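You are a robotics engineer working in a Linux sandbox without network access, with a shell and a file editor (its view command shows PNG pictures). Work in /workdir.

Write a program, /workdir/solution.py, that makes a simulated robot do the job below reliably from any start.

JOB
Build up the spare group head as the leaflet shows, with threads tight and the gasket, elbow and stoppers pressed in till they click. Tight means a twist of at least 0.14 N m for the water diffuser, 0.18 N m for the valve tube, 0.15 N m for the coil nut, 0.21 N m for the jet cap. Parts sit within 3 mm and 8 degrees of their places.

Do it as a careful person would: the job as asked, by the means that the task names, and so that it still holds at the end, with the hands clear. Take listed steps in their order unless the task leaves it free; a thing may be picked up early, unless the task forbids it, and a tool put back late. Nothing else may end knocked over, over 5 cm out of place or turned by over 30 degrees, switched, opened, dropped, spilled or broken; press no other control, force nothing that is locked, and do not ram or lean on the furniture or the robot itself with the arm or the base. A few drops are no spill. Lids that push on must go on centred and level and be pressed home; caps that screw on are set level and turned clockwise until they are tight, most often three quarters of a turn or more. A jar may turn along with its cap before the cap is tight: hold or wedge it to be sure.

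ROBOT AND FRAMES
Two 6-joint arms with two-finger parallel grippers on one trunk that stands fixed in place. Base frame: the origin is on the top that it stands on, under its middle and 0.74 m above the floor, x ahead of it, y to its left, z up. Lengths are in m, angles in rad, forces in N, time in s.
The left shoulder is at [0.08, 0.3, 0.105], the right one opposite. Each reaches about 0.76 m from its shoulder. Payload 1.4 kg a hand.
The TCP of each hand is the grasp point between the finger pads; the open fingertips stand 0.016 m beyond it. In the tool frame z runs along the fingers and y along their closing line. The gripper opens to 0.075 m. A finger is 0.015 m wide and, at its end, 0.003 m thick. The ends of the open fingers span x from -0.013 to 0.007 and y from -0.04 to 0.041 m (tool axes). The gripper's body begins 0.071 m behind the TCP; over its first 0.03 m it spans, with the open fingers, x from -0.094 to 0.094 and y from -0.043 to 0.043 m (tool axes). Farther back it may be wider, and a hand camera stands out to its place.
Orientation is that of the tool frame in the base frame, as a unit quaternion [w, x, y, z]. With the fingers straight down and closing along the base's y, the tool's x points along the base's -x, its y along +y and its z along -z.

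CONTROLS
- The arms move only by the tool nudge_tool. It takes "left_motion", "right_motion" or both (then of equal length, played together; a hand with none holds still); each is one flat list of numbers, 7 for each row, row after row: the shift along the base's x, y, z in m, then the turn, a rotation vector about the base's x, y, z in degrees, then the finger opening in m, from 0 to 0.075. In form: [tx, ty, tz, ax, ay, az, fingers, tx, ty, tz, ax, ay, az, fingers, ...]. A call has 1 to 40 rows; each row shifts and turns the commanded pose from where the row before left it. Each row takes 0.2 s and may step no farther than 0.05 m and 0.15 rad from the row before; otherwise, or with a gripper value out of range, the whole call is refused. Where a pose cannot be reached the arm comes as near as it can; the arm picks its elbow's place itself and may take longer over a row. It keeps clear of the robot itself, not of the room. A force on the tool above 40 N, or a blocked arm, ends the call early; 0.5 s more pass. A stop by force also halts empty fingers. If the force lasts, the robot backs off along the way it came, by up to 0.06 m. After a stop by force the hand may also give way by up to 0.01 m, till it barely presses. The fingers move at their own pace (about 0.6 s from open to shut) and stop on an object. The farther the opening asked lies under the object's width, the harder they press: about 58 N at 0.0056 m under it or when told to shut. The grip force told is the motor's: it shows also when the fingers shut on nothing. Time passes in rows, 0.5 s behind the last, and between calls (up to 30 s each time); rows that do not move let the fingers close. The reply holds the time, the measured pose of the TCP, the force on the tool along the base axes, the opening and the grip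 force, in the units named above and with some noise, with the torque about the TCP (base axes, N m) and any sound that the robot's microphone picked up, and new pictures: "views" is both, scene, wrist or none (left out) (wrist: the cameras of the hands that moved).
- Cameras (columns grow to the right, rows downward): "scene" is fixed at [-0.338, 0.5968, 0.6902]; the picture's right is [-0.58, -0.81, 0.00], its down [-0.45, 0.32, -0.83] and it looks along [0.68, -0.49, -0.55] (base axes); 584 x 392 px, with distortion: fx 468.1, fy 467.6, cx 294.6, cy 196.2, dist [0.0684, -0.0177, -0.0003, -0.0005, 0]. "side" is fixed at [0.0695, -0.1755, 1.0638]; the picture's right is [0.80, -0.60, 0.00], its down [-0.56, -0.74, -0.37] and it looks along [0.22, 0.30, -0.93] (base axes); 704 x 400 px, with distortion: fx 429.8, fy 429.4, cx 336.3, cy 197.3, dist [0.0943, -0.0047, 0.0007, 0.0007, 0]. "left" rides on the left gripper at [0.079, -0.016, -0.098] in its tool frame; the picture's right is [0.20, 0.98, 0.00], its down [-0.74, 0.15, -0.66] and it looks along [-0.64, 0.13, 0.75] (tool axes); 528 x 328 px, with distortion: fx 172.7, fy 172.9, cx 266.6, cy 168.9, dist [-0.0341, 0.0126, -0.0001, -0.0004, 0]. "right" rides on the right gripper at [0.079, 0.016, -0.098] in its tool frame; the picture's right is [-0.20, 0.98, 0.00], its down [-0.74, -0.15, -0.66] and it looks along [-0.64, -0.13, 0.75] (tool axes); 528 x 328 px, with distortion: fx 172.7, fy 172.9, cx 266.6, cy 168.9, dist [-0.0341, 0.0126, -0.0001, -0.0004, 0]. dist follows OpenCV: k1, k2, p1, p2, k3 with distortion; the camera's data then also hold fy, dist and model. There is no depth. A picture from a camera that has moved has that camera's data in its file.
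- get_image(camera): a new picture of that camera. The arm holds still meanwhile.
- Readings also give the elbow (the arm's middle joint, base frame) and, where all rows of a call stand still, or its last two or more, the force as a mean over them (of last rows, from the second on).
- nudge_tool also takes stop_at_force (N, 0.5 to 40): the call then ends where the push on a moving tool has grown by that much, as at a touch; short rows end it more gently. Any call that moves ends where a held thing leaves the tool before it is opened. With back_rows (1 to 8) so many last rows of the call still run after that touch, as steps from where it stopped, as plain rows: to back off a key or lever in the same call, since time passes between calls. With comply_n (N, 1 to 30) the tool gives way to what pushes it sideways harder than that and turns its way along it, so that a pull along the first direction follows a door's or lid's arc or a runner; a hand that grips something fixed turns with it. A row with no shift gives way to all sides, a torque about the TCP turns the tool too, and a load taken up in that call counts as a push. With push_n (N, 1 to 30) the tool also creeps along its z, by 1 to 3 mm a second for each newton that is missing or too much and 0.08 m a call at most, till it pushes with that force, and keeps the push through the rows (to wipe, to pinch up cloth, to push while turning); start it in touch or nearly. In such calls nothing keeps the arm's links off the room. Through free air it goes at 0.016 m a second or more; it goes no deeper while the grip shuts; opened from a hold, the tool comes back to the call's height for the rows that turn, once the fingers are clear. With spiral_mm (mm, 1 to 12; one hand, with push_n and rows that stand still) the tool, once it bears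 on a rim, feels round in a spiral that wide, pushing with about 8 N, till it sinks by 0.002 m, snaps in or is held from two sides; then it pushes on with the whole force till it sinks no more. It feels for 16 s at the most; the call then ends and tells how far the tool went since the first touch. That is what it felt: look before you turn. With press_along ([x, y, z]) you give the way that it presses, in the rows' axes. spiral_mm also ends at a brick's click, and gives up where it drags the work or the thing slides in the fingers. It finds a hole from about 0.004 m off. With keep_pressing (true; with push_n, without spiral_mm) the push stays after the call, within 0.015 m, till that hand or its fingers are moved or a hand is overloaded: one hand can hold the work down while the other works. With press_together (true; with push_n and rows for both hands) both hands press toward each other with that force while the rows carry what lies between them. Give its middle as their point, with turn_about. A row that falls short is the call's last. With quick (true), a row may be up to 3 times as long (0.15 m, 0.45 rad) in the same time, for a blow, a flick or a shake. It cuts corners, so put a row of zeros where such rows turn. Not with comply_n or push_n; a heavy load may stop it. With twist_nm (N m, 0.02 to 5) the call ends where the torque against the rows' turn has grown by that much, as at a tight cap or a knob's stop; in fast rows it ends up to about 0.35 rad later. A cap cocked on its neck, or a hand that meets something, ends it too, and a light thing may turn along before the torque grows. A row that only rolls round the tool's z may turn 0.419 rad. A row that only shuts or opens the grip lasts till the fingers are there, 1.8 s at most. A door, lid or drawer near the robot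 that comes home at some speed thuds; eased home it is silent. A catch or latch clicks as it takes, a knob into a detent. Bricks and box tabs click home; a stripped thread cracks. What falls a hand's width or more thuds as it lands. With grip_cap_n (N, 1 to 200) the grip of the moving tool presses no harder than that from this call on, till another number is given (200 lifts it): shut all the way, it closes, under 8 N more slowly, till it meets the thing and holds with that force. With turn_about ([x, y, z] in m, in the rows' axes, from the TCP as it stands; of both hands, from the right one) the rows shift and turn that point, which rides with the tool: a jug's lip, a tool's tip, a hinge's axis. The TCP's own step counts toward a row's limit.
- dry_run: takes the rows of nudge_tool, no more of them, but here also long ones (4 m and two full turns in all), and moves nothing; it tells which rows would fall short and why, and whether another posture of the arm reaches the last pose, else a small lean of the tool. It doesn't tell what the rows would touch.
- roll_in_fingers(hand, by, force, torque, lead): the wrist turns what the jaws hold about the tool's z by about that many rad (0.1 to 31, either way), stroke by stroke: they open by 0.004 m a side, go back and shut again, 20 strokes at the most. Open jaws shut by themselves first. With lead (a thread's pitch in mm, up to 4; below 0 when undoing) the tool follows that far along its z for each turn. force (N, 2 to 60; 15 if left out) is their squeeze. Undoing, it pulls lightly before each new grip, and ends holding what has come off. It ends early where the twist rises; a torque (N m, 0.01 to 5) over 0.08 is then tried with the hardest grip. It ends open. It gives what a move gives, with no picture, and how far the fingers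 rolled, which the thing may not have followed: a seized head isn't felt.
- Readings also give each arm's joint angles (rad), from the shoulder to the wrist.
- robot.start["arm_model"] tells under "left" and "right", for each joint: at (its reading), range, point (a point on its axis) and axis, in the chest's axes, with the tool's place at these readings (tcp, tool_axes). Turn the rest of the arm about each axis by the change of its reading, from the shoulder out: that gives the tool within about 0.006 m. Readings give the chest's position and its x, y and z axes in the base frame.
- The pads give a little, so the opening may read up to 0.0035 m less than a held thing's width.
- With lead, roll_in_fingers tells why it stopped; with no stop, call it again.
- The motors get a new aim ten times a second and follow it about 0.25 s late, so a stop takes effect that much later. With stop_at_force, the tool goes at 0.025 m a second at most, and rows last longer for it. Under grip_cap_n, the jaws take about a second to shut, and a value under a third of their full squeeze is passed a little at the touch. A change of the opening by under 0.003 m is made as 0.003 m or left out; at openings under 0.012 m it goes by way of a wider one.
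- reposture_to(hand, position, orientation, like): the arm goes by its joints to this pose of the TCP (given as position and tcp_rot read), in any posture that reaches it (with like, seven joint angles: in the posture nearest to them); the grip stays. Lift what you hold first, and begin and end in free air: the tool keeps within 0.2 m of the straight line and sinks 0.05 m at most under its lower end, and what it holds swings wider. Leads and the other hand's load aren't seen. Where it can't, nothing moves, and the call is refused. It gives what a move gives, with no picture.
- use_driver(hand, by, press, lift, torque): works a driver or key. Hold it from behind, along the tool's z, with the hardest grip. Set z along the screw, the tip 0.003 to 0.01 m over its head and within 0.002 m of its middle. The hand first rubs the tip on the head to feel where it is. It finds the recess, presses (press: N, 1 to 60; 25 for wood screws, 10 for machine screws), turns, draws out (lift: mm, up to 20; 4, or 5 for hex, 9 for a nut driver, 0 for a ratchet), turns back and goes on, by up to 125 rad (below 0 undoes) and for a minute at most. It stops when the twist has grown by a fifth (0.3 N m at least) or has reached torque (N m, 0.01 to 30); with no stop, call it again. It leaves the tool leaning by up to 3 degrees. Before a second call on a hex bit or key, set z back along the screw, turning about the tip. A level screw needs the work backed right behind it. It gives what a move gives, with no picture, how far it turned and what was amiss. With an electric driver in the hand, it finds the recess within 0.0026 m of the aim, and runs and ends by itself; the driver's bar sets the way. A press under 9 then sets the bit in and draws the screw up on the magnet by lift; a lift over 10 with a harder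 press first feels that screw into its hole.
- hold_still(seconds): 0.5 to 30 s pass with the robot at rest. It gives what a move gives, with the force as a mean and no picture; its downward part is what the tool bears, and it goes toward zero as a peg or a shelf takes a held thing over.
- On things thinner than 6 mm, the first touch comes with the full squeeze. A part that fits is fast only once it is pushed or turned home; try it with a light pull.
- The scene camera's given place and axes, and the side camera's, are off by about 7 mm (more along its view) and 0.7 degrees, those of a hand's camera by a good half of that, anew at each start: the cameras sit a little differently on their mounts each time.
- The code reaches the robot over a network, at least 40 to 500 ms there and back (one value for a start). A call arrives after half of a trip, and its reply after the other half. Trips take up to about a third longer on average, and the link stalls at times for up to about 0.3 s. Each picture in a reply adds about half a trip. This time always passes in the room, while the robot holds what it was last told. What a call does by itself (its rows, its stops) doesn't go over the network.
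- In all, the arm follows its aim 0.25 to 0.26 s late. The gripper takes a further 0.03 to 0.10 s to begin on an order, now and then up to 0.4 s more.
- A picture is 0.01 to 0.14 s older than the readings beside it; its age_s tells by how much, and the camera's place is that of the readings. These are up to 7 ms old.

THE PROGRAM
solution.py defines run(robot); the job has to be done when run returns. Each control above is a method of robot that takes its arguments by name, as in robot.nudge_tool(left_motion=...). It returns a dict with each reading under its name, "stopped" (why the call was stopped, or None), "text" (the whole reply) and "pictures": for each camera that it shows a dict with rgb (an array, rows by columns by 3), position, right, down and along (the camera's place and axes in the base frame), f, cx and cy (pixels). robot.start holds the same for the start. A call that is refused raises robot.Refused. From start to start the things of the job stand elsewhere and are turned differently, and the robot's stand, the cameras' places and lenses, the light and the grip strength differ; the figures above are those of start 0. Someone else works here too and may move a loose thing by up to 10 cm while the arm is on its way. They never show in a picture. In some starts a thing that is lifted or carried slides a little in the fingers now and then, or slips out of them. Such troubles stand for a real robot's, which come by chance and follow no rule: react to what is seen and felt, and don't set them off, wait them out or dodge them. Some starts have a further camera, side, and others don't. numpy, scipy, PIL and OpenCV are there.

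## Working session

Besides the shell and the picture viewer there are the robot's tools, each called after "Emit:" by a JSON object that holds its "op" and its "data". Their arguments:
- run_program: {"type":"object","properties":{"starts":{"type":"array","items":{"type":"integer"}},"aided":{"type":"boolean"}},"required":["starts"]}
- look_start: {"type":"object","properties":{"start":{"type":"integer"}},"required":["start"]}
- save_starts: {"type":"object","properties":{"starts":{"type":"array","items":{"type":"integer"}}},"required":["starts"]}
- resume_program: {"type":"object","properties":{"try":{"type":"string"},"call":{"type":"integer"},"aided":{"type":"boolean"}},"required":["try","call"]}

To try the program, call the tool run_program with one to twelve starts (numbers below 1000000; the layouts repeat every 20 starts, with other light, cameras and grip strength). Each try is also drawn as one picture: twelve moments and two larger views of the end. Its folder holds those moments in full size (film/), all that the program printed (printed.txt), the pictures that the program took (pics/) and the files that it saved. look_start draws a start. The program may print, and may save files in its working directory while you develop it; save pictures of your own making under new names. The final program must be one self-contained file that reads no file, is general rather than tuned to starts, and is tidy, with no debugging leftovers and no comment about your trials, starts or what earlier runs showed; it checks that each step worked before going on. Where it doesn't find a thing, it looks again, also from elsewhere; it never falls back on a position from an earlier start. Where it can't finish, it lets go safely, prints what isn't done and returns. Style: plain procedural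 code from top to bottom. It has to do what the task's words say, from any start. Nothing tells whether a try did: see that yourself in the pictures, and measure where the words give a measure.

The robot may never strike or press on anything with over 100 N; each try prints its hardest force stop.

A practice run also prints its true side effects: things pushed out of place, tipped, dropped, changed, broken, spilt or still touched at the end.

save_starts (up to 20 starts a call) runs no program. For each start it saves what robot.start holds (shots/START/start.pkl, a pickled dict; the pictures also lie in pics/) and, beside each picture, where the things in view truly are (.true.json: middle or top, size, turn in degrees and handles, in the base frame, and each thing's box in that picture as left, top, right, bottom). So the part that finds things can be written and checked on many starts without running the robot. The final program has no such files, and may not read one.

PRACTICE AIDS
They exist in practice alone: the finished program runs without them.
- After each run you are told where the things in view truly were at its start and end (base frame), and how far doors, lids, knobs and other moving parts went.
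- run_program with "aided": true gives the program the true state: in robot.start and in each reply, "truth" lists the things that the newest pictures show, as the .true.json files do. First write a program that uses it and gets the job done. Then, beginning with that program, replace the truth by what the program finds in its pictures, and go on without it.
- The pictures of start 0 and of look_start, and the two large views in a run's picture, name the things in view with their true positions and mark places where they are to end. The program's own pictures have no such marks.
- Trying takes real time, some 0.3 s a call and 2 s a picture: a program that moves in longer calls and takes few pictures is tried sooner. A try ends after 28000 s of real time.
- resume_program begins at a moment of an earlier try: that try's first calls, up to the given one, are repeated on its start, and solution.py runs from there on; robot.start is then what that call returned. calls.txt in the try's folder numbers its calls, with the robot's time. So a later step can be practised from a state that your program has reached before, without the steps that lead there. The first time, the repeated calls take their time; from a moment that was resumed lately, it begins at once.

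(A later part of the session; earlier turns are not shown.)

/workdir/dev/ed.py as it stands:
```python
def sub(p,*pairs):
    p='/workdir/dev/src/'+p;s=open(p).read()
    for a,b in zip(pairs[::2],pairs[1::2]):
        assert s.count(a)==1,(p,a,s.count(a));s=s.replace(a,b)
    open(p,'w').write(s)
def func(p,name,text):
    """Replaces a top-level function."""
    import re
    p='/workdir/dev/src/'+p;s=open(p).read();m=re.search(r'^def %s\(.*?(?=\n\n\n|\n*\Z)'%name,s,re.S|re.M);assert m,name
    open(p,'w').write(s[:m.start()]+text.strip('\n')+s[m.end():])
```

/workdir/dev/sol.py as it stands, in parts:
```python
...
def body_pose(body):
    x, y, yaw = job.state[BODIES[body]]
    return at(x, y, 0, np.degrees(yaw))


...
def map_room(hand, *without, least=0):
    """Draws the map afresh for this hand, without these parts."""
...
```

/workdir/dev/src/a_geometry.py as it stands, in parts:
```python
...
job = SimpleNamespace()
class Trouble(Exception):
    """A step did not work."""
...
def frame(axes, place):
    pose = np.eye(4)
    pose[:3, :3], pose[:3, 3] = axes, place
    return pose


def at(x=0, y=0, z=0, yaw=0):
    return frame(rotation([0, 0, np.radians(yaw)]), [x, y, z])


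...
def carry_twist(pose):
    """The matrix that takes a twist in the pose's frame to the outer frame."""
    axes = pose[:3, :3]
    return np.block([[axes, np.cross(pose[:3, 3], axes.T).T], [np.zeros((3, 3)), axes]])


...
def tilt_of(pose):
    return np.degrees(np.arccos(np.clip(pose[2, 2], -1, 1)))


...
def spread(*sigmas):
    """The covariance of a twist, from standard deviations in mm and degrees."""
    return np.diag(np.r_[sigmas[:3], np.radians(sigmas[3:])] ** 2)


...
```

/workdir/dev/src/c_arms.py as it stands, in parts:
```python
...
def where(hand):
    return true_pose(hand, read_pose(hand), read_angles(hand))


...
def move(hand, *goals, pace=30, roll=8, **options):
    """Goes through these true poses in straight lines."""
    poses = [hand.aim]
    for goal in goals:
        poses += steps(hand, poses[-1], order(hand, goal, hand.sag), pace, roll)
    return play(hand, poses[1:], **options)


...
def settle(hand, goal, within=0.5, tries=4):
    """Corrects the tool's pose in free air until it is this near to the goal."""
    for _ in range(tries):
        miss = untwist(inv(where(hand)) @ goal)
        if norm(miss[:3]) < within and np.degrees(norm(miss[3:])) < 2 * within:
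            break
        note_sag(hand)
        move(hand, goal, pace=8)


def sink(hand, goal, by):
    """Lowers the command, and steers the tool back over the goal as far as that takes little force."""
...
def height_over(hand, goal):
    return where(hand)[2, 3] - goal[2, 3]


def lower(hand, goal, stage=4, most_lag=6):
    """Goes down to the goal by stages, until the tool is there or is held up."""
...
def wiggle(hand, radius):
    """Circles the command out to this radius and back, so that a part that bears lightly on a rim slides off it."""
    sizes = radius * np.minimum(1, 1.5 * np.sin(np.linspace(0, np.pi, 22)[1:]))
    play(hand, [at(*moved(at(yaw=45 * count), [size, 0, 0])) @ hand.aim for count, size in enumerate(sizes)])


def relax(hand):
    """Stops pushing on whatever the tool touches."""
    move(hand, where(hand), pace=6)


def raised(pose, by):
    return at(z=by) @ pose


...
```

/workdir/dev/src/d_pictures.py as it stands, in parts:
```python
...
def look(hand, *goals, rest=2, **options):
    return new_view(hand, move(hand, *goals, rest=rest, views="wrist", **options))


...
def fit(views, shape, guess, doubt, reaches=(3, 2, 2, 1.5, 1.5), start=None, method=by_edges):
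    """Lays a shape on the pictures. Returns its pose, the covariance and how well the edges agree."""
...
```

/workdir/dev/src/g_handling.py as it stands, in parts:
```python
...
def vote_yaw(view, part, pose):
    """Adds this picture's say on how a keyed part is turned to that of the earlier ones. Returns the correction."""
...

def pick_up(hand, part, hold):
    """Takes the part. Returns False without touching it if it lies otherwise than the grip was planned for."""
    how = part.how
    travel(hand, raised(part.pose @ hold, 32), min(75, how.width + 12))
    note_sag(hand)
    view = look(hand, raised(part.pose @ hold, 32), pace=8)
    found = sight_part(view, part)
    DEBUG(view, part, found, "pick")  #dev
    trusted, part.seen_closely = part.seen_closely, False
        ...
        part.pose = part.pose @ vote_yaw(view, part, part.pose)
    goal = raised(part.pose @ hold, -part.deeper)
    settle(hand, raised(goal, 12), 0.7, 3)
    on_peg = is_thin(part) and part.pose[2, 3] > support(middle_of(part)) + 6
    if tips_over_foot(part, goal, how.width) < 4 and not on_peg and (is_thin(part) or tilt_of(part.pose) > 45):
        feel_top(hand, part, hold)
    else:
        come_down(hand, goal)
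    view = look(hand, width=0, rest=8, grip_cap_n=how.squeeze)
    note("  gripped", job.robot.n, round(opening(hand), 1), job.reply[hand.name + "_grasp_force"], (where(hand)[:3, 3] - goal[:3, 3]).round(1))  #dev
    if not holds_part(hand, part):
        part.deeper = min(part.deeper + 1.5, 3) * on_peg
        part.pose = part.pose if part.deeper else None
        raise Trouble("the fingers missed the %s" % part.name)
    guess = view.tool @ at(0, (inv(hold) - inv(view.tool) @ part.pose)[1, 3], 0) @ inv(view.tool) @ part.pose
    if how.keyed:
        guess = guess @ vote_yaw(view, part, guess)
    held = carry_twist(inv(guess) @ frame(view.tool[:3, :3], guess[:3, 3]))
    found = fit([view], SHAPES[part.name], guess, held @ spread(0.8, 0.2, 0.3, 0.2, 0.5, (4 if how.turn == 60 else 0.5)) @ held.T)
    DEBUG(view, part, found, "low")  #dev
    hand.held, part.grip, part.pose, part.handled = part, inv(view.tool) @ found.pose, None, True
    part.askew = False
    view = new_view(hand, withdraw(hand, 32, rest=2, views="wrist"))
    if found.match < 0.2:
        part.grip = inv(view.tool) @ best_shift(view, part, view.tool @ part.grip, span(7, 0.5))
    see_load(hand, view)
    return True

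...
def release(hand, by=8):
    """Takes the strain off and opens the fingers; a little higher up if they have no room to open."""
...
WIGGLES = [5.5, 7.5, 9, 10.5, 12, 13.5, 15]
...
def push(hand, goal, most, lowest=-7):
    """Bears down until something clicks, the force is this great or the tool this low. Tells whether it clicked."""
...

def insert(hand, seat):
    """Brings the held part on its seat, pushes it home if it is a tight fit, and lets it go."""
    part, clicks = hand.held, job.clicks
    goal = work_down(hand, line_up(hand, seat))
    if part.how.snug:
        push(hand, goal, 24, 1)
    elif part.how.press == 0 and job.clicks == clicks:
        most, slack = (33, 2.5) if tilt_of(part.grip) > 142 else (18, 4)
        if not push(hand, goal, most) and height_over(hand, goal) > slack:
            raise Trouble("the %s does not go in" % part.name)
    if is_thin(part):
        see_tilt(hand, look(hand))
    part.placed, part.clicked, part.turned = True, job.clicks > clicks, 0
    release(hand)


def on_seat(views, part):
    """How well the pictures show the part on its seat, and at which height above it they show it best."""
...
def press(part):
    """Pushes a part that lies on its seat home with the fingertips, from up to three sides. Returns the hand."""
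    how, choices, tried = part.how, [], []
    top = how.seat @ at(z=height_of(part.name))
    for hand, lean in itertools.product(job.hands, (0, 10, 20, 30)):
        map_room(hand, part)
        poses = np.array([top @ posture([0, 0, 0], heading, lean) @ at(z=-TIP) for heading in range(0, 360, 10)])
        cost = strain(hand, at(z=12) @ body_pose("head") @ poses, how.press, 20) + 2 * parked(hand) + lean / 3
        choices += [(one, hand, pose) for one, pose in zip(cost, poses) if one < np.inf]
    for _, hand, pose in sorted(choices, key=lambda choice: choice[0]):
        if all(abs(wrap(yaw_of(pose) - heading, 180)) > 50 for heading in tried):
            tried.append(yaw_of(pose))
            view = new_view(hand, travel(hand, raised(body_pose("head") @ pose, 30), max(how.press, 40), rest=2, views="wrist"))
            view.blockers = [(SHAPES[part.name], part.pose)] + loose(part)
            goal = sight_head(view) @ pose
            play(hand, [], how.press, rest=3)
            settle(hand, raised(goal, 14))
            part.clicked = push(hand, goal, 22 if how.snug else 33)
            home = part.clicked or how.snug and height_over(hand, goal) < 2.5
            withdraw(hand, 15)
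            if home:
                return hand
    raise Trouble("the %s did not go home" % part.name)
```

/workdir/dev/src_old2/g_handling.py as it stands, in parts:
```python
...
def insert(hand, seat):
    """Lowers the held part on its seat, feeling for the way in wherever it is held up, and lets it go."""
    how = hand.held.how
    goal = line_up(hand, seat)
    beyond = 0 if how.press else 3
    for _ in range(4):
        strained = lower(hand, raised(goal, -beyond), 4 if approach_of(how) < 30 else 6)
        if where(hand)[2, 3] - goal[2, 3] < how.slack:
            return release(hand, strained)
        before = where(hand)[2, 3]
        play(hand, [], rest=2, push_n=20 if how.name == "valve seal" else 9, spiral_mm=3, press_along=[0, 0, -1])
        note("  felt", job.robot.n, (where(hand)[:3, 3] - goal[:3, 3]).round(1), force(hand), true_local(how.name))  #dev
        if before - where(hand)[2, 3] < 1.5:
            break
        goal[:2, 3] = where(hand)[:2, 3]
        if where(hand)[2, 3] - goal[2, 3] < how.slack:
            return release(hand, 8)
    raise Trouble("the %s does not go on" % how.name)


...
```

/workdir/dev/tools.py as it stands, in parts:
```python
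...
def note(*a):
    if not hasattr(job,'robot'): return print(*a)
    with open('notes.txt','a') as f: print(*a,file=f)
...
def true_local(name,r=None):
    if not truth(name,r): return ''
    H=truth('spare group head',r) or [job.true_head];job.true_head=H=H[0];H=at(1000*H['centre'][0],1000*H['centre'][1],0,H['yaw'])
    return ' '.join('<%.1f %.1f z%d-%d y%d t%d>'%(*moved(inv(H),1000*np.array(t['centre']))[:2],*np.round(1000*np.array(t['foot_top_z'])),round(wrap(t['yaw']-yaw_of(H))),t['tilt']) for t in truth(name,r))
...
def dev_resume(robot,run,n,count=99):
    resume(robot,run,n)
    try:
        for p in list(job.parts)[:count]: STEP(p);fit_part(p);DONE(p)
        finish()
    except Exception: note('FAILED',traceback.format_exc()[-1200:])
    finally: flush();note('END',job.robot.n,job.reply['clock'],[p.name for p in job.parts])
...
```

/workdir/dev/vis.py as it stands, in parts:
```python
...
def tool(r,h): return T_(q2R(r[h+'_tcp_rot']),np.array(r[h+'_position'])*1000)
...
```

```bash
cd /workdir; cp -r dev/src dev/src_old10; cat > /tmp/e.py <<'E'
import sys; sys.path.insert(0,'/workdir/dev')
from ed import *
sub('c_arms.py','''        move(hand, goal, pace=8)


def sink''','''        move(hand, goal, pace=8, rest=2)


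def sink''')
sub('g_handling.py','''def pick_up(hand, part, hold):''','''def fit_in_fingers(view, part, hold, before):
    """Fits the part between the shut fingers. They have centred it, and may have taken it along as the arm crept."""
    crept, fits = np.maximum((view.tool - before)[:3, 3], [-5, -5, 0]), []
    for share in (0, 0.5, 1) if norm(crept) > 1 else (0,):
        grip = inv(view.tool) @ at(*share * crept) @ part.pose
        guess = view.tool @ at(y=(inv(hold) - grip)[1, 3]) @ grip
        held = carry_twist(inv(guess) @ frame(view.tool[:3, :3], guess[:3, 3]))
        doubt = held @ spread(0.8, 0.2, 0.3, 0.2, 0.5, 4 if part.how.turn == 60 else 0.5) @ held.T
        fits.append(fit([view], SHAPES[part.name], guess, doubt))
        fits[-1].merit = fits[-1].match - 0.04 * share
    note("  crept", crept.round(1), [round(found.match, 2) for found in fits])  #dev
    return max(fits, key=lambda found: found.merit)


def pick_up(hand, part, hold):''',
'''    view = look(hand, width=0, rest=8, grip_cap_n=how.squeeze)
''','''    before = where(hand)
    view = look(hand, width=0, rest=8, grip_cap_n=how.squeeze)
''',
'''    guess = view.tool @ at(0, (inv(hold) - inv(view.tool) @ part.pose)[1, 3], 0) @ inv(view.tool) @ part.pose
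    if how.keyed:
        guess = guess @ vote_yaw(view, part, guess)
    held = carry_twist(inv(guess) @ frame(view.tool[:3, :3], guess[:3, 3]))
    found = fit([view], SHAPES[part.name], guess, held @ spread(0.8, 0.2, 0.3, 0.2, 0.5, (4 if how.turn == 60 else 0.5)) @ held.T)
''','''    found = fit_in_fingers(view, part, hold, before)
    if how.keyed:
        found.pose = found.pose @ vote_yaw(view, part, found.pose)
''',
'''def insert(hand, seat):''','''def snap_in(hand, goal):
    """Pushes the held part home. If it does not click it may stand beside its hole, which is then felt for."""
    if push(hand, goal, 33):
        return
    relax(hand)
    level = where(hand)
    for radius in WIGGLES[2:] + [0]:
        lower(hand, raised(level, -8), 4, 5)
        note("  feel round", job.robot.n, (where(hand)[:3, 3] - level[:3, 3]).round(1), true_local(job.current.name))  #dev
        if height_over(hand, level) < -2.5:
            goal = raised(where(hand), -2)
            push(hand, goal, 33)
            break
        if radius:
            wiggle(hand, radius)


def insert(hand, seat):''',
'''        most, slack = (33, 2.5) if tilt_of(part.grip) > 142 else (18, 4)
        if not push(hand, goal, most) and height_over(hand, goal) > slack:
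            raise Trouble("the %s does not go in" % part.name)
''','''        snap_in(hand, goal)
        if job.clicks == clicks and height_over(hand, goal) > 3:
            raise Trouble("the %s does not go in" % part.name)
''',
'''    part.placed, part.clicked, part.turned = True, job.clicks > clicks, 0
    release(hand)
''','''    part.placed, part.clicked, part.turned = True, job.clicks > clicks, 0
    release(hand)
    if part.how.press == 0 and not part.clicked:
        raise Trouble("the %s has not clicked" % part.name)
''',
'''itertools.product(job.hands, (0, 10, 20, 30)):
        map_room(hand, part)
        poses = np.array([top''','''itertools.product(job.hands, (0, 10, 20, 30, 40)):
        map_room(hand, part)
        poses = np.array([top''',
'''    raise Trouble("the %s did not go home" % part.name)''','''    part.misses += 2 * (how.press == 0 and not tried)
    raise Trouble("the %s did not go home" % part.name)''')
E
python /tmp/e.py; grep -n "def at" -A8 dev/src/a_geometry.py; cat dev/src/d_pictures.py | sed -n 1,295p
```

```text
36:def at(x=0, y=0, z=0, yaw=0):
37-    return frame(rotation([0, 0, np.radians(yaw)]), [x, y, z])
38-
39-
40-def twist(six):
41-    return frame(rotation(six[3:]), six[:3])
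42-
43-
44-def untwist(pose):
# ---------------------------------------------------------------- pictures

def new_view(hand, reply):
    picture = reply["pictures"][hand.name]
    view = SimpleNamespace(
        hand=hand, pose=read_pose(hand), angles=read_angles(hand), width=opening(hand),
        focal=np.array([picture["f"], picture["fy"]]), centre=np.array([picture["cx"], picture["cy"]]),
        lens=np.array(picture["dist"]), image=(255 * (picture["rgb"] / 255) ** 0.7).astype("f4"), blockers=[])
    view.grain = grain_of(view.image)
    aim_view(view)
    return view


def place_view(view):
    view.mount = view.hand.camera @ twist(job.state[view.hand.mount])
    view.tool = true_pose(view.hand, view.pose, view.angles)
    view.camera = view.tool @ view.mount


def aim_view(view):
    """Places the picture's camera by the present calibration, and finds the gripper and the table in it."""
    place_view(view)
    mask = np.zeros(view.image.shape[:2], "u1")
    hulls = [np.add(hull, [0, view.width / 2, 0]) * [1, side, 1] for hull in FINGER_HULLS for side in (1, -1)]
    for hull in hulls + [GRIPPER_HULL]:
        corners = pixels(view, moved(inv(view.mount), hull))
        cv2.fillConvexPoly(mask, cv2.convexHull(np.round(corners).astype("i4")), 1)
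    mask[:2], mask[-2:], mask[:, :2], mask[:, -2:] = 1, 1, 1, 1
    view.free = cv2.dilate(mask, np.ones((3, 3), "u1")) == 0
    if view.hand.tint is not None:
        tint = chroma(cv2.GaussianBlur(view.image, (0, 0), 0.7)) - view.hand.tint
        view.table = (150 * np.clip(1.2 - norm(tint, axis=2) / 0.17, 0, 1)).astype("f4")


def look(hand, *goals, rest=2, **options):
    return new_view(hand, move(hand, *goals, rest=rest, views="wrist", **options))


def grain_of(image):
    """A map of the picture's edges: the direction doubled as a complex number, the size up to one."""
    smooth = cv2.GaussianBlur(image, (0, 0), 0.6)
    across, down = (cv2.Scharr(smooth, cv2.CV_32F, k, 1 - k, scale=1 / 32) for k in (1, 0))
    energy = (across ** 2 + down ** 2).sum(2)
    floor = 9 + 3 * np.median(energy)
    return ((across + 1j * down) ** 2).sum(2) / (cv2.dilate(energy, np.ones((3, 3))) + floor)


def pixels(view, points):
    """Where points, given in the camera's frame, show in the picture."""
    depth = np.maximum(points[..., 2], 1e-3 + 0.2 * np.hypot(points[..., 0], points[..., 1]))
    x, y = points[..., 0] / depth, points[..., 1] / depth
    square = np.minimum(x * x + y * y, 6)
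    k1, k2, p1, p2, k3 = view.lens
    gain = 1 + square * (k1 + square * (k2 + square * k3))
    bent = np.stack([x * gain + 2 * p1 * x * y + p2 * (square + 2 * x * x),
                     y * gain + p1 * (square + 2 * y * y) + 2 * p2 * x * y], -1)
    return np.clip(bent * view.focal + view.centre, -3000, 3000)


def project(view, points):
    return pixels(view, moved(inv(view.camera), points))


def sample(image, spots, how=cv2.INTER_LINEAR):
    flat = np.asarray(spots, "f4").reshape(-1, 2)
    rows = np.resize(flat, (len(flat) // 1024 + 1, 1024, 2))
    found = cv2.remap(image, rows, None, how, borderMode=cv2.BORDER_REPLICATE)
    return found.reshape(-1, *image.shape[2:])[:len(flat)].reshape(*spots.shape[:-1], *image.shape[2:])


def nearest(image, spots):
    index = np.clip(spots + 0.5, 0, np.array(image.shape[1::-1]) - 1).astype(int)
    return image[index[..., 1], index[..., 0]]


def outline(view, shape, pose, spacing=2):
    """The shape's edges that the camera can see, as points and directions in the shape's frame."""
    eye = (inv(pose) @ view.camera)[:3, 3]
    step = max(0.8, spacing * norm(eye) / view.focal[0])
    edges = np.vstack([piece for solid in shape for piece in solid_edges(solid, eye, step)])
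    edges = edges[~hidden(shape, eye, edges[:, :3])]
    return edges[visible(view, moved(pose, edges[:, :3]), shape)]


def visible(view, points, own=None):
    """Which of the points none of the picture's blockers hides, apart from their own shape."""
    flat = points.reshape(-1, 3)
    clear = np.ones(len(flat), bool)
    for shape, pose in view.blockers:
        if shape is not own:
            clear &= ~hidden(shape, (inv(pose) @ view.camera)[:3, 3], moved(inv(pose), flat), 1)
    return clear.reshape(points.shape[:-1])


def trace(view, edges, into_camera):
    """The edge points' pixels and their normals in the picture."""
    points = edges[:, :3] @ np.swapaxes(into_camera[..., :3, :3], -1, -2) + into_camera[..., None, :3, 3]
    spots = pixels(view, points)
    along = pixels(view, points + 0.2 * edges[:, 3:] @ np.swapaxes(into_camera[..., :3, :3], -1, -2)) - spots
    along /= norm(along, axis=-1, keepdims=True) + 1e-9
    return points, spots, along[..., ::-1] * [-1, 1]


def agreement(view, edges, into_camera, free):
    """For each pose, how well the picture's edges agree with these, summed, and how many are in view."""
    _, spots, normals = trace(view, edges, into_camera)
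    seen = nearest(free, spots)
    grain = sample(view.grain.view("f4").reshape(*free.shape, 2), spots)
    doubled = normals[..., 0] ** 2 - normals[..., 1] ** 2, 2 * normals[..., 0] * normals[..., 1]
    return (seen * (grain[..., 0] * doubled[0] + grain[..., 1] * doubled[1])).sum(-1), seen.sum(-1)


def silhouette(view, shape, pose):
    """Where the shape's first solid borders on the table, as the camera sees it: points on the table."""
    eye, solid = (inv(pose) @ view.camera)[:3, 3], shape[0]
    top = eye[:2] + (solid.corners - eye[:2]) * eye[2] / (eye[2] - solid.high)
    foot = solid.corners - np.sign(solid.corners) * (TAPER if shape is TRAY else 0)
    hull = cv2.convexHull(np.vstack([top, foot]).astype("f4"))[:, 0]
    step = 3 * norm(eye) / view.focal[0]
    edges = np.vstack([line([*a, 0], [*b, 0], step) for a, b in zip(np.roll(hull, 1, 0), hull) if norm(a - b) > 2])
    return edges[~hidden(shape[1:], eye, edges[:, :3], 2) & visible(view, moved(pose, edges[:, :3]))]


def edge_equations(view, image, edges, into_camera, reach, free):
    """Normal equations for a twist of the shape that lays its edges on the nearest ones in the image, and the
    number of edge points that found one. In an image of one channel only edges that rise outward count."""
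    points, spots, normals = trace(view, edges, into_camera)
    seen = nearest(free, spots)
    edges, points, spots, normals = edges[seen], points[seen], spots[seen], normals[seen]
    if len(edges) < 3:
        return np.zeros((6, 6)), np.zeros(6), 0, 0
    offsets = np.arange(-reach - 1, reach + 1.1, 0.5)
    across = spots[:, None] + normals[:, None] * offsets[:, None]
    profile = sum(sample(image, across + k * normals[:, None, ::-1] * [-1, 1], cv2.INTER_CUBIC)
                  for k in (-0.7, 0, 0.7)) / 3
    slope = profile[:, 2:] - profile[:, :-2]
    slope = norm(slope, axis=2) if image.ndim == 3 else np.maximum(slope, 0)
    before, here, after, offsets = slope[:, :-2], slope[:, 1:-1], slope[:, 2:], offsets[2:-2]
    merit = (here > before) * (here >= after) * np.minimum(here, 60) ** 0.5 * np.exp(-(offsets / reach) ** 2)
    best = np.arange(len(edges)), merit.argmax(1)
    bend = np.minimum(before[best] - 2 * here[best] + after[best], -1e-6)
    miss = offsets[best[1]] + np.clip(0.25 * (before[best] - after[best]) / bend, -0.5, 0.5)
    weight = (merit[best] > 0) * np.clip((here[best] - 3) / 20, 0, 1) / (1 + (4 * miss / reach) ** 2) / 0.7 ** 2
    pull = np.stack([((pixels(view, points + 0.1 * axis) - spots) * normals).sum(1) / 0.1
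                     for axis in into_camera[:3, :3].T], 1)
    slopes = np.c_[pull, np.cross(edges[:, :3], pull)]
    return slopes.T @ (slopes * weight[:, None]), slopes.T @ (weight * miss), weight.sum() * 0.7 ** 2, len(edges)


def by_edges(view, shape, pose, reach):
    return edge_equations(view, view.image, outline(view, shape, pose), inv(view.camera) @ pose, reach, view.free)


def by_colour(view, shape, pose, reach):
    return edge_equations(view, view.table, silhouette(view, shape, pose), inv(view.camera) @ pose, reach, view.free)


def fit(views, shape, guess, doubt, reaches=(3, 2, 2, 1.5, 1.5), start=None, method=by_edges):
    """Lays a shape on the pictures. Returns its pose, the covariance and how well the edges agree."""
    pose, belief = guess if start is None else start, inv(doubt)
    for reach in reaches:
        square, pull = belief.copy(), -belief @ untwist(inv(guess) @ pose)
        for view in views:
            more = method(view, shape, pose, reach)
            square, pull = square + more[0], pull + more[1]
        pose = pose @ twist(np.linalg.solve(square, pull))
    if method is by_edges:
        total, count = np.ravel(scores(views, shape, pose, [pose]))
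    else:
        total, count = more[2:]
    return SimpleNamespace(pose=pose, doubt=inv(square), total=total, count=count, match=total / (count + 10))


def scores(views, shape, typical, poses, spacing=2):
    """The agreement and the count of edge points for many poses that look much like the typical one."""
    total, count = np.zeros(len(poses)), np.zeros(len(poses))
    for view in views:
        edges = outline(view, shape, typical, spacing)
        for first in range(0, len(poses) * (len(edges) > 0), 500):
            more = agreement(view, edges, inv(view.camera) @ np.array(poses[first:first + 500]), view.free)
            total[first:first + 500] += more[0]
            count[first:first + 500] += more[1]
    return total, count


def seek(views, shape, guess, xs, ys, yaws=(0,), zs=(0,), spacing=2):
    """The best of a grid of poses around the guess."""
    poses = [guess @ at(*offset) for offset in grid(xs, ys, zs, yaws)]
    total, count = scores(views, shape, guess, poses, spacing)
    return poses[np.argmax(total / np.sqrt(count + 10))]


def span(half, step):
    return step * np.arange(-round(half / step), round(half / step) + 1)


# ---------------------------------------------------------------- calibration

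BODIES = {"head": slice(32, 35), "left tray": slice(35, 38), "right tray": slice(38, 41)}
JITTER = spread(0.6, 0.6, 0.6, 0.27, 0.27, 0.22)


def start_calibration():
    arm = np.r_[np.radians([1, 1, 1, 1.5, 1.5, 2]), 1.5, 1.5, 2.5, 3, 2.7, 2.7, 4.5, np.radians([0.3] * 3)]
    job.state, job.doubt = np.zeros(41), np.diag(np.r_[arm, arm, np.ones(9)] ** 2)
    drift = arm * np.r_[[0.03] * 10, np.zeros(6)]
    job.drift = np.diag(np.r_[drift, drift, [0.1, 0.1, 0.0005] * 3] ** 2)


def body_pose(body):
    x, y, yaw = job.state[BODIES[body]]
    return at(x, y, 0, np.degrees(yaw))


def put_body(body, pose, sigma, angle):
    """Sets a body's place afresh, with this doubt in mm and degrees."""
    rows = BODIES[body]
    job.state[rows] = *pose[:2, 3], np.radians(yaw_of(pose))
    job.doubt[rows], job.doubt[:, rows] = 0, 0
    job.doubt[rows, rows] = np.diag([sigma, sigma, np.radians(angle)]) ** 2


def learn(slopes, prior, change, posterior):
    """Takes a fitted twist, whose prior was that of the state plus noise, into the state."""
    gain = job.doubt @ slopes.T @ inv(prior)
    job.state = job.state + gain @ change
    job.doubt = job.doubt - gain @ (prior - posterior) @ gain.T


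def finger_edges(hand, width):
    pieces = []
    for side in (1, -1):
        for start, end in FINGER_EDGES[:2 if side == -hand.side and width < 70 else 3]:
            edges = line(np.add(start, [0, width / 2, 0]), np.add(end, [0, width / 2, 0]), 2.5)
            pieces.append(edges * [1, side, 1, 1, side, 1])
    return np.vstack(pieces)


def calibrate_mount(hand, views):
    """Finds where the camera sits on the gripper, from the outline of the fingers."""
    everywhere = np.ones_like(views[0].free)
    mounts = np.array([hand.camera @ at(*offset) for offset in grid(span(9, 1), span(9, 1), span(14, 2))])
    merit = sum(agreement(view, finger_edges(hand, view.width)[::3], inv(mounts), everywhere)[0] for view in views)
    mount, belief = mounts[merit.argmax()], inv(spread(2.7, 2.7, 4.5, 0.3, 0.3, 0.3))
    for reach in (3, 2, 2, 1.5, 1.5, 1.5):
        square, pull, across = belief.copy(), -belief @ untwist(inv(hand.camera) @ mount), -carry_twist(mount)
        for view in views:
            more = edge_equations(view, view.image, finger_edges(hand, view.width), inv(mount), reach, everywhere)
            square += across.T @ more[0] @ across * 2 / len(views)
            pull += across.T @ more[1] * 2 / len(views)
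        mount = mount @ twist(np.linalg.solve(square, pull))
    job.state[hand.mount] = untwist(inv(hand.camera) @ mount)
    job.doubt[hand.mount, hand.mount] = inv(square) + spread(0.2, 0.2, 0.3, 0.02, 0.02, 0.02)


def body_doubt(view, body):
    """How the body's pose, as it appears in the picture, depends on the state, and its covariance besides."""
    hand, into = view.hand, inv(body_pose(body))
    slopes = np.zeros((6, len(job.state)))
    joints = chain(hand, view.angles + job.state[hand.errors][:6])[1]
    slopes[:, hand.errors] = -carry_twist(into) @ np.c_[joints, np.eye(6, 3), np.r_[view.tool[:3, 2], 0, 0, 0]]
    slopes[:, hand.mount] = -carry_twist(into @ view.camera)
    slopes[:2, BODIES[body]], slopes[5, BODIES[body]] = into[:2, :3] * [1, 1, 0], [0, 0, 1]
    noise = carry_twist(into @ view.tool)
    return slopes, noise @ JITTER @ noise.T


def locate(view, body):
    """Fits a body in one picture, near where it is believed to be."""
    place_view(view)
    slopes, noise = body_doubt(view, body)
    believed, prior = body_pose(body), slopes @ job.doubt @ slopes.T + 2 * noise
    found = fit([view], body_shape(body), believed, prior, (8, 5, 3, 2), method=by_colour)
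    if body == "head":
        shifted = seek([view], built(), believed, span(8, 2), span(8, 2), span(1, 1), span(4, 2), 4)
        fits = [fit([view], built(), believed, prior, start=start) for start in (believed, found.pose, shifted)]
        found = max(fits, key=lambda one: one.total)
    found.slopes, found.prior, found.change = slopes, prior, untwist(inv(believed) @ found.pose)
    OBSERVED(view, body, found, found.change, found.change @ inv(prior) @ found.change)  #dev
    if found.change @ inv(prior) @ found.change > 100:
        found.match = 0
    return found


def observe(view, body, found=None):
    """Learns from a body in one picture. Returns the shift from where things near it are believed to be to where this
    camera sees them, or None if the body is not there."""
    found = found or locate(view, body)
    if found.match < 0.2:
        return None
    seen = inv(view.camera) @ found.pose
    learn(found.slopes, found.prior, found.change, found.doubt)
    job.doubt = job.doubt + job.drift
    place_view(view)
    return view.camera @ seen @ inv(body_pose(body))
```

```bash
cd /workdir; cat > /tmp/e.py <<'E'
import sys; sys.path.insert(0,'/workdir/dev')
from ed import *
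sub('g_handling.py','''np.maximum((view.tool - before)[:3, 3], [-5, -5, 0]), []''','''np.clip((view.tool - before)[:3, 3], [-5, -5, 0], 5), []''',
'''    part.misses += 2 * (how.press == 0 and not tried)
''','''    if how.press == 0 and not tried:
        part.placed, part.pose = False, raised(body_pose("head") @ how.seat, 1)
''')
func('g_handling.py','snap_in','''
def snap_in(hand, goal):
    """Pushes the held part home. If it does not click it may stand beside its hole, which is then felt for."""
    if push(hand, goal, 33):
        return
    relax(hand)
    level = where(hand)
    lower(hand, raised(level, -8), 4, 5)
    for radius in WIGGLES[2:6]:
        wiggle(hand, radius)
        lower(hand, raised(level, -8), 4, 5)
        note("  feel round", job.robot.n, (where(hand)[:3, 3] - level[:3, 3]).round(1), true_local(job.current.name))  #dev
        if height_over(hand, level) < -3:
            push(hand, raised(where(hand), -2), 33)
            break
''')
E
python /tmp/e.py; cat > solution.py <<'E'
import sys; sys.path.insert(0,'/workdir/dev')
import tools
def run(robot): tools.dev_resume(robot,'053_start69',755,2)
E
```

```text
(no output)
```

Emit:
{"op": "resume_program", "data": {"try": "053_start69", "call": 755, "aided": true}}

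```text
start 69: the program ran to its end; ended at 1343 s after 69 calls; force stops 0; side effects: none; picture: runs/054_start69/film.png
truly, at the start (base frame, m): spare group head middle [0.277, 0.125, 0.028], turned 24.0 degrees; shower cup middle [0.253, 0.487, 0.016], turned -90.0 degrees; valve seal middle [0.243, 0.41, 0.02], turned -90.0 degrees; valve plunger middle [0.322, 0.558, 0.014], turned 130.0 degrees; solenoid coil middle [0.354, 0.375, 0.024], turned -90.0 degrees; coil washer middle [0.246, -0.067, 0.019], turned -90.0 degrees; flow jet middle [0.232, -0.19, 0.017], turned -75.0 degrees; jet strainer middle [0.264, -0.184, 0.017], turned -64.0 degrees; copper ring middle [0.356, -0.13, 0.019], turned -90.0 degrees; water diffuser middle [0.246, 0.353, 0.012], turned -90.0 degrees; blue gasket middle [0.343, 0.483, 0.01], turned -90.0 degrees; valve tube middle [0.301, 0.35, 0.041], turned -90.0 degrees; coil nut middle [0.301, -0.067, 0.011], turned -90.0 degrees; drain elbow middle [0.358, -0.067, 0.017], turned -90.0 degrees; jet cap middle [0.282, -0.125, 0.019], turned -8.0 degrees; red stopper middle [0.235, -0.224, 0.016], turned -108.0 degrees
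truly, at the end (base frame, m): spare group head middle [0.277, 0.125, 0.028], turned 24.0 degrees; shower cup middle [0.211, 0.096, 0.05], turned 172.0 degrees; valve seal middle [0.284, 0.128, 0.049], turned -159.0 degrees; valve plunger middle [0.284, 0.127, 0.062], turned 22.0 degrees; solenoid coil middle [0.285, 0.124, 0.079], turned 22.0 degrees; coil washer middle [0.284, 0.128, 0.098], turned -74.0 degrees; jet strainer middle [0.335, 0.15, 0.059], turned -23.0 degrees; copper ring middle [0.335, 0.15, 0.049], turned -55.0 degrees; blue gasket middle [0.211, 0.096, 0.046], turned 151.0 degrees; valve tube middle [0.284, 0.128, 0.085], turned 164.0 degrees; coil nut middle [0.284, 0.128, 0.103], turned -64.0 degrees; drain elbow middle [0.281, 0.134, 0.121], turned 25.0 degrees; jet cap middle [0.335, 0.15, 0.063], turned 1.0 degrees; red stopper middle [0.364, 0.198, 0.047], turned -47.0 degrees; red stopper middle [0.39, 0.139, 0.047], turned 81.0 degrees; red napkin middle [0.264, -0.433, 0.018], its own corners [[0.197, -0.35, 0.005], [0.176, -0.51, 0.005], [0.356, -0.494, 0.005], [0.324, -0.349, 0.005]], 33% lying open
```

```bash
cd /workdir; grep -c "def snap_in" dev/src/g_handling.py; grep -vE "  low [0-9]|^   obs|^    end" runs/054_start69/notes.txt | cut -c1-170 | head -70; cat > solution.py <<'E'
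import sys; sys.path.insert(0,'/workdir/dev')
import tools
def run(robot): tools.dev_resume(robot,'053_start66',822,1)
E
```

```text
1
STEP red stopper 755 clock 1224.9 02:55:39
 plan 755 left cost 11.4 lean 25 direct
  pick m0.52 n64 err [-10.9  -4.9   1.7] yaw 108 tilt 0.1/0
  gripped 766 15.8 49.5 [ 0.2  0.4 -0.9]
  crept [0.  0.5 0. ] [np.float64(0.26)]
  low m0.26 n39 err [-10.3  -5.4   2. ] yaw 108 tilt 0.1/0
  held [2.5 0. ]:0.35 m0.21 n39 err [-10.6  -5.8   2.1] yaw 108 tilt 0.3/0
  held [-1.5 -0. ]:0.17 m0.13 n35 err [ 5.8 -7.2 -1.5] yaw 108 tilt 0.4/0
  held [-1.5 -0. ]:0.18 m0.15 n35 err [ 6.4 -7.2 -1.4] yaw 108 tilt 0.1/0
  over 774 <108.2 33.9 z47-68 y-70 t1>
  held up 778 [ 1.3 -0.9  0.5] lag 6.1 <109.2 31.3 z38-59 y-71 t1>
  push 779 [0.8 0.2 0.1] [-1.7 -0.2  6.1] <109.2 31.3 z38-58 y-71 t1>
  push 780 [ 0.5 -1.1  0.1] [-1.5  0.6  9.1] <109.2 31.3 z38-58 y-70 t1>
  push 781 [ 0.7  0.3 -0.1] [-4.3  0.  12.2] <109.2 31.3 z38-58 y-70 t1>
  push 782 [ 0.8  0.6 -0.4] [-6.8  1.4 15.9] <109.2 31.3 z38-58 y-71 t1>
  push 783 [ 0.7 -0.2 -0.9] [-7.   2.2 18.9] <109.2 31.3 z38-58 y-70 t1>
  #784 nudge_tool: heard: snap
  push 784 [ 0.4 -0.  -1.9] [-7.6  1.4 21.6] <109.2 31.3 z37-57 y-71 t0>
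  open 786 7.9 <109.2 31.3 z37-57 y-71 t0>
DONE red stopper <109.2 31.3 z37-57 y-71 t0>
STEP red stopper 786 clock 1280.0 02:57:04
 plan 786 right cost 17.0 lean 30 direct
  pick m0.47 n67 err [  -8.9 -503.3  -38.5] yaw 47 tilt 0.1/0
  gripped 796 16.1 50.2 [ 0.6  0.7 -0.3]
  crept [0.3 0.2 0.1] [np.float64(0.42)]
  low m0.42 n43 err [  -8.1 -502.6  -37.9] yaw 47 tilt 0.1/0
  held [0. 0.]:0.39 m0.39 n43 err [  -9.3 -502.7   -8.4] yaw 47 tilt 0.1/0
  held [0. 0.]:0.37 m0.37 n43 err [ 30.1 -67.9  23.6] yaw 99 tilt 0.1/0
  held [0. 0.]:0.33 m0.33 n43 err [ 26.8 -68.    7.7] yaw 99 tilt 0.6/0
  over 804 <109.2 31.3 z37-57 y-71 t0>
  held up 809 [ 0.7 -0.3  1.3] lag 6.9 <109.2 31.3 z37-57 y-71 t0>
  push 810 [-1.2  1.   1.3] [-0.7 -2.2  3.1] <109.2 31.3 z37-57 y-71 t0>
  push 811 [-0.3  0.4  0.8] [-0.1 -0.7  4.2] <109.2 31.3 z37-57 y-71 t0>
  push 812 [ 0.8 -0.3  0.4] [-2.3 -2.   5.8] <109.2 31.3 z37-57 y-71 t0>
  push 813 [-0.1  0.5  0.1] [-1.4 -3.4  7.6] <109.2 31.3 z37-57 y-71 t0>
  push 814 [-0.2  0.7 -0.1] [-1.9 -2.7  9.9] <109.2 31.3 z37-57 y-71 t0>
  push 815 [-0.   0.3 -0.5] [-2.8 -2.3  9.6] <109.2 31.3 z37-57 y-71 t0>
  push 816 [-0.5  0.7 -0.8] [-2.3 -2.9 12.7] <109.2 31.3 z37-57 y-71 t0>
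  push 817 [-0.4  0.6 -1.4] [-5.  -5.8 11.3] <109.2 31.3 z37-57 y-71 t0>
  push 818 [-0.5  0.5 -1.7] [-4.4 -6.2 11.7] <109.2 31.3 z37-57 y-71 t0>
  push 819 [ 0.2  0.1 -2.3] [-3.8 -4.7 14.7] <109.2 31.3 z37-57 y-71 t0>
  push 820 [ 0.6 -0.1 -2.6] [-4.1 -5.5 17.2] <109.2 31.3 z37-57 y-71 t0>
  #821 nudge_tool: heard: snap
  push 821 [ 0.2 -0.6 -3.5] [-4.7 -5.6 17.4] <109.2 31.3 z37-57 y-71 t0>
  open 823 7.9 <109.2 31.3 z37-57 y-71 t0>
DONE red stopper <109.2 31.3 z37-57 y-71 t0>
END 824 1343.3 []
```

Emit:
{"op": "resume_program", "data": {"try": "053_start66", "call": 822, "aided": true}}

```text
start 66: the program ran to its end; ended at 1485 s after 34 calls; force stops 0; side effects: none; picture: runs/055_start66/film.png
truly, at the start (base frame, m): spare group head middle [0.239, 0.019, 0.028], turned 15.0 degrees; shower cup middle [0.203, 0.337, 0.016], turned -90.0 degrees; valve seal middle [0.193, 0.26, 0.02], turned -90.0 degrees; valve plunger middle [0.262, 0.268, 0.02], turned 73.0 degrees; solenoid coil middle [0.304, 0.225, 0.024], turned -90.0 degrees; coil washer middle [0.196, -0.217, 0.019], turned -90.0 degrees; flow jet middle [0.196, -0.417, 0.011], turned -91.0 degrees; jet strainer middle [0.23, -0.446, 0.011], turned 66.0 degrees; copper ring middle [0.306, -0.28, 0.019], turned -90.0 degrees; water diffuser middle [0.196, 0.203, 0.012], turned -90.0 degrees; blue gasket middle [0.293, 0.333, 0.01], turned -90.0 degrees; valve tube middle [0.251, 0.2, 0.041], turned -90.0 degrees; coil nut middle [0.251, -0.217, 0.011], turned -90.0 degrees; drain elbow middle [0.308, -0.217, 0.017], turned -90.0 degrees; jet cap middle [0.258, -0.296, 0.019], turned -101.0 degrees; red stopper middle [0.308, -0.436, 0.01], turned -28.0 degrees
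truly, at the end (base frame, m): spare group head middle [0.239, 0.019, 0.028], turned 15.0 degrees; shower cup middle [0.169, 0.0, 0.05], turned 146.0 degrees; valve seal middle [0.246, 0.02, 0.049], turned -167.0 degrees; valve plunger middle [0.246, 0.021, 0.062], turned 87.0 degrees; solenoid coil middle [0.247, 0.017, 0.079], turned 11.0 degrees; coil washer middle [0.246, 0.021, 0.098], turned -37.0 degrees; jet strainer middle [0.302, 0.035, 0.059], turned -167.0 degrees; water diffuser middle [0.169, 0.0, 0.05], turned -168.0 degrees; blue gasket middle [0.169, 0.0, 0.046], turned 137.0 degrees; valve tube middle [0.246, 0.021, 0.085], turned -97.0 degrees; coil nut middle [0.246, 0.021, 0.103], turned -67.0 degrees; drain elbow middle [0.245, 0.027, 0.121], turned 15.0 degrees; jet cap middle [0.3, 0.036, 0.063], turned -51.0 degrees; red stopper middle [0.352, 0.017, 0.047], turned 63.0 degrees; red stopper middle [0.335, 0.078, 0.047], turned 50.0 degrees; orange t-shirt middle [0.263, 0.554, 0.036], its own corners (two of the hem, then the upper outer ends) [[0.208, 0.472, 0.006], [0.2, 0.638, 0.013], [0.236, 0.605, 0.015], [0.259, 0.523, 0.005]], the middle of its top edge [0.272, 0.614, 0.009], 19% lying open
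```

```bash
cd /workdir; cp dev/sol_dev.py solution.py; cat solution.py
```

```text
import sys; sys.path.insert(0,'/workdir/dev')
import tools
def run(robot): tools.dev_run(robot)
```

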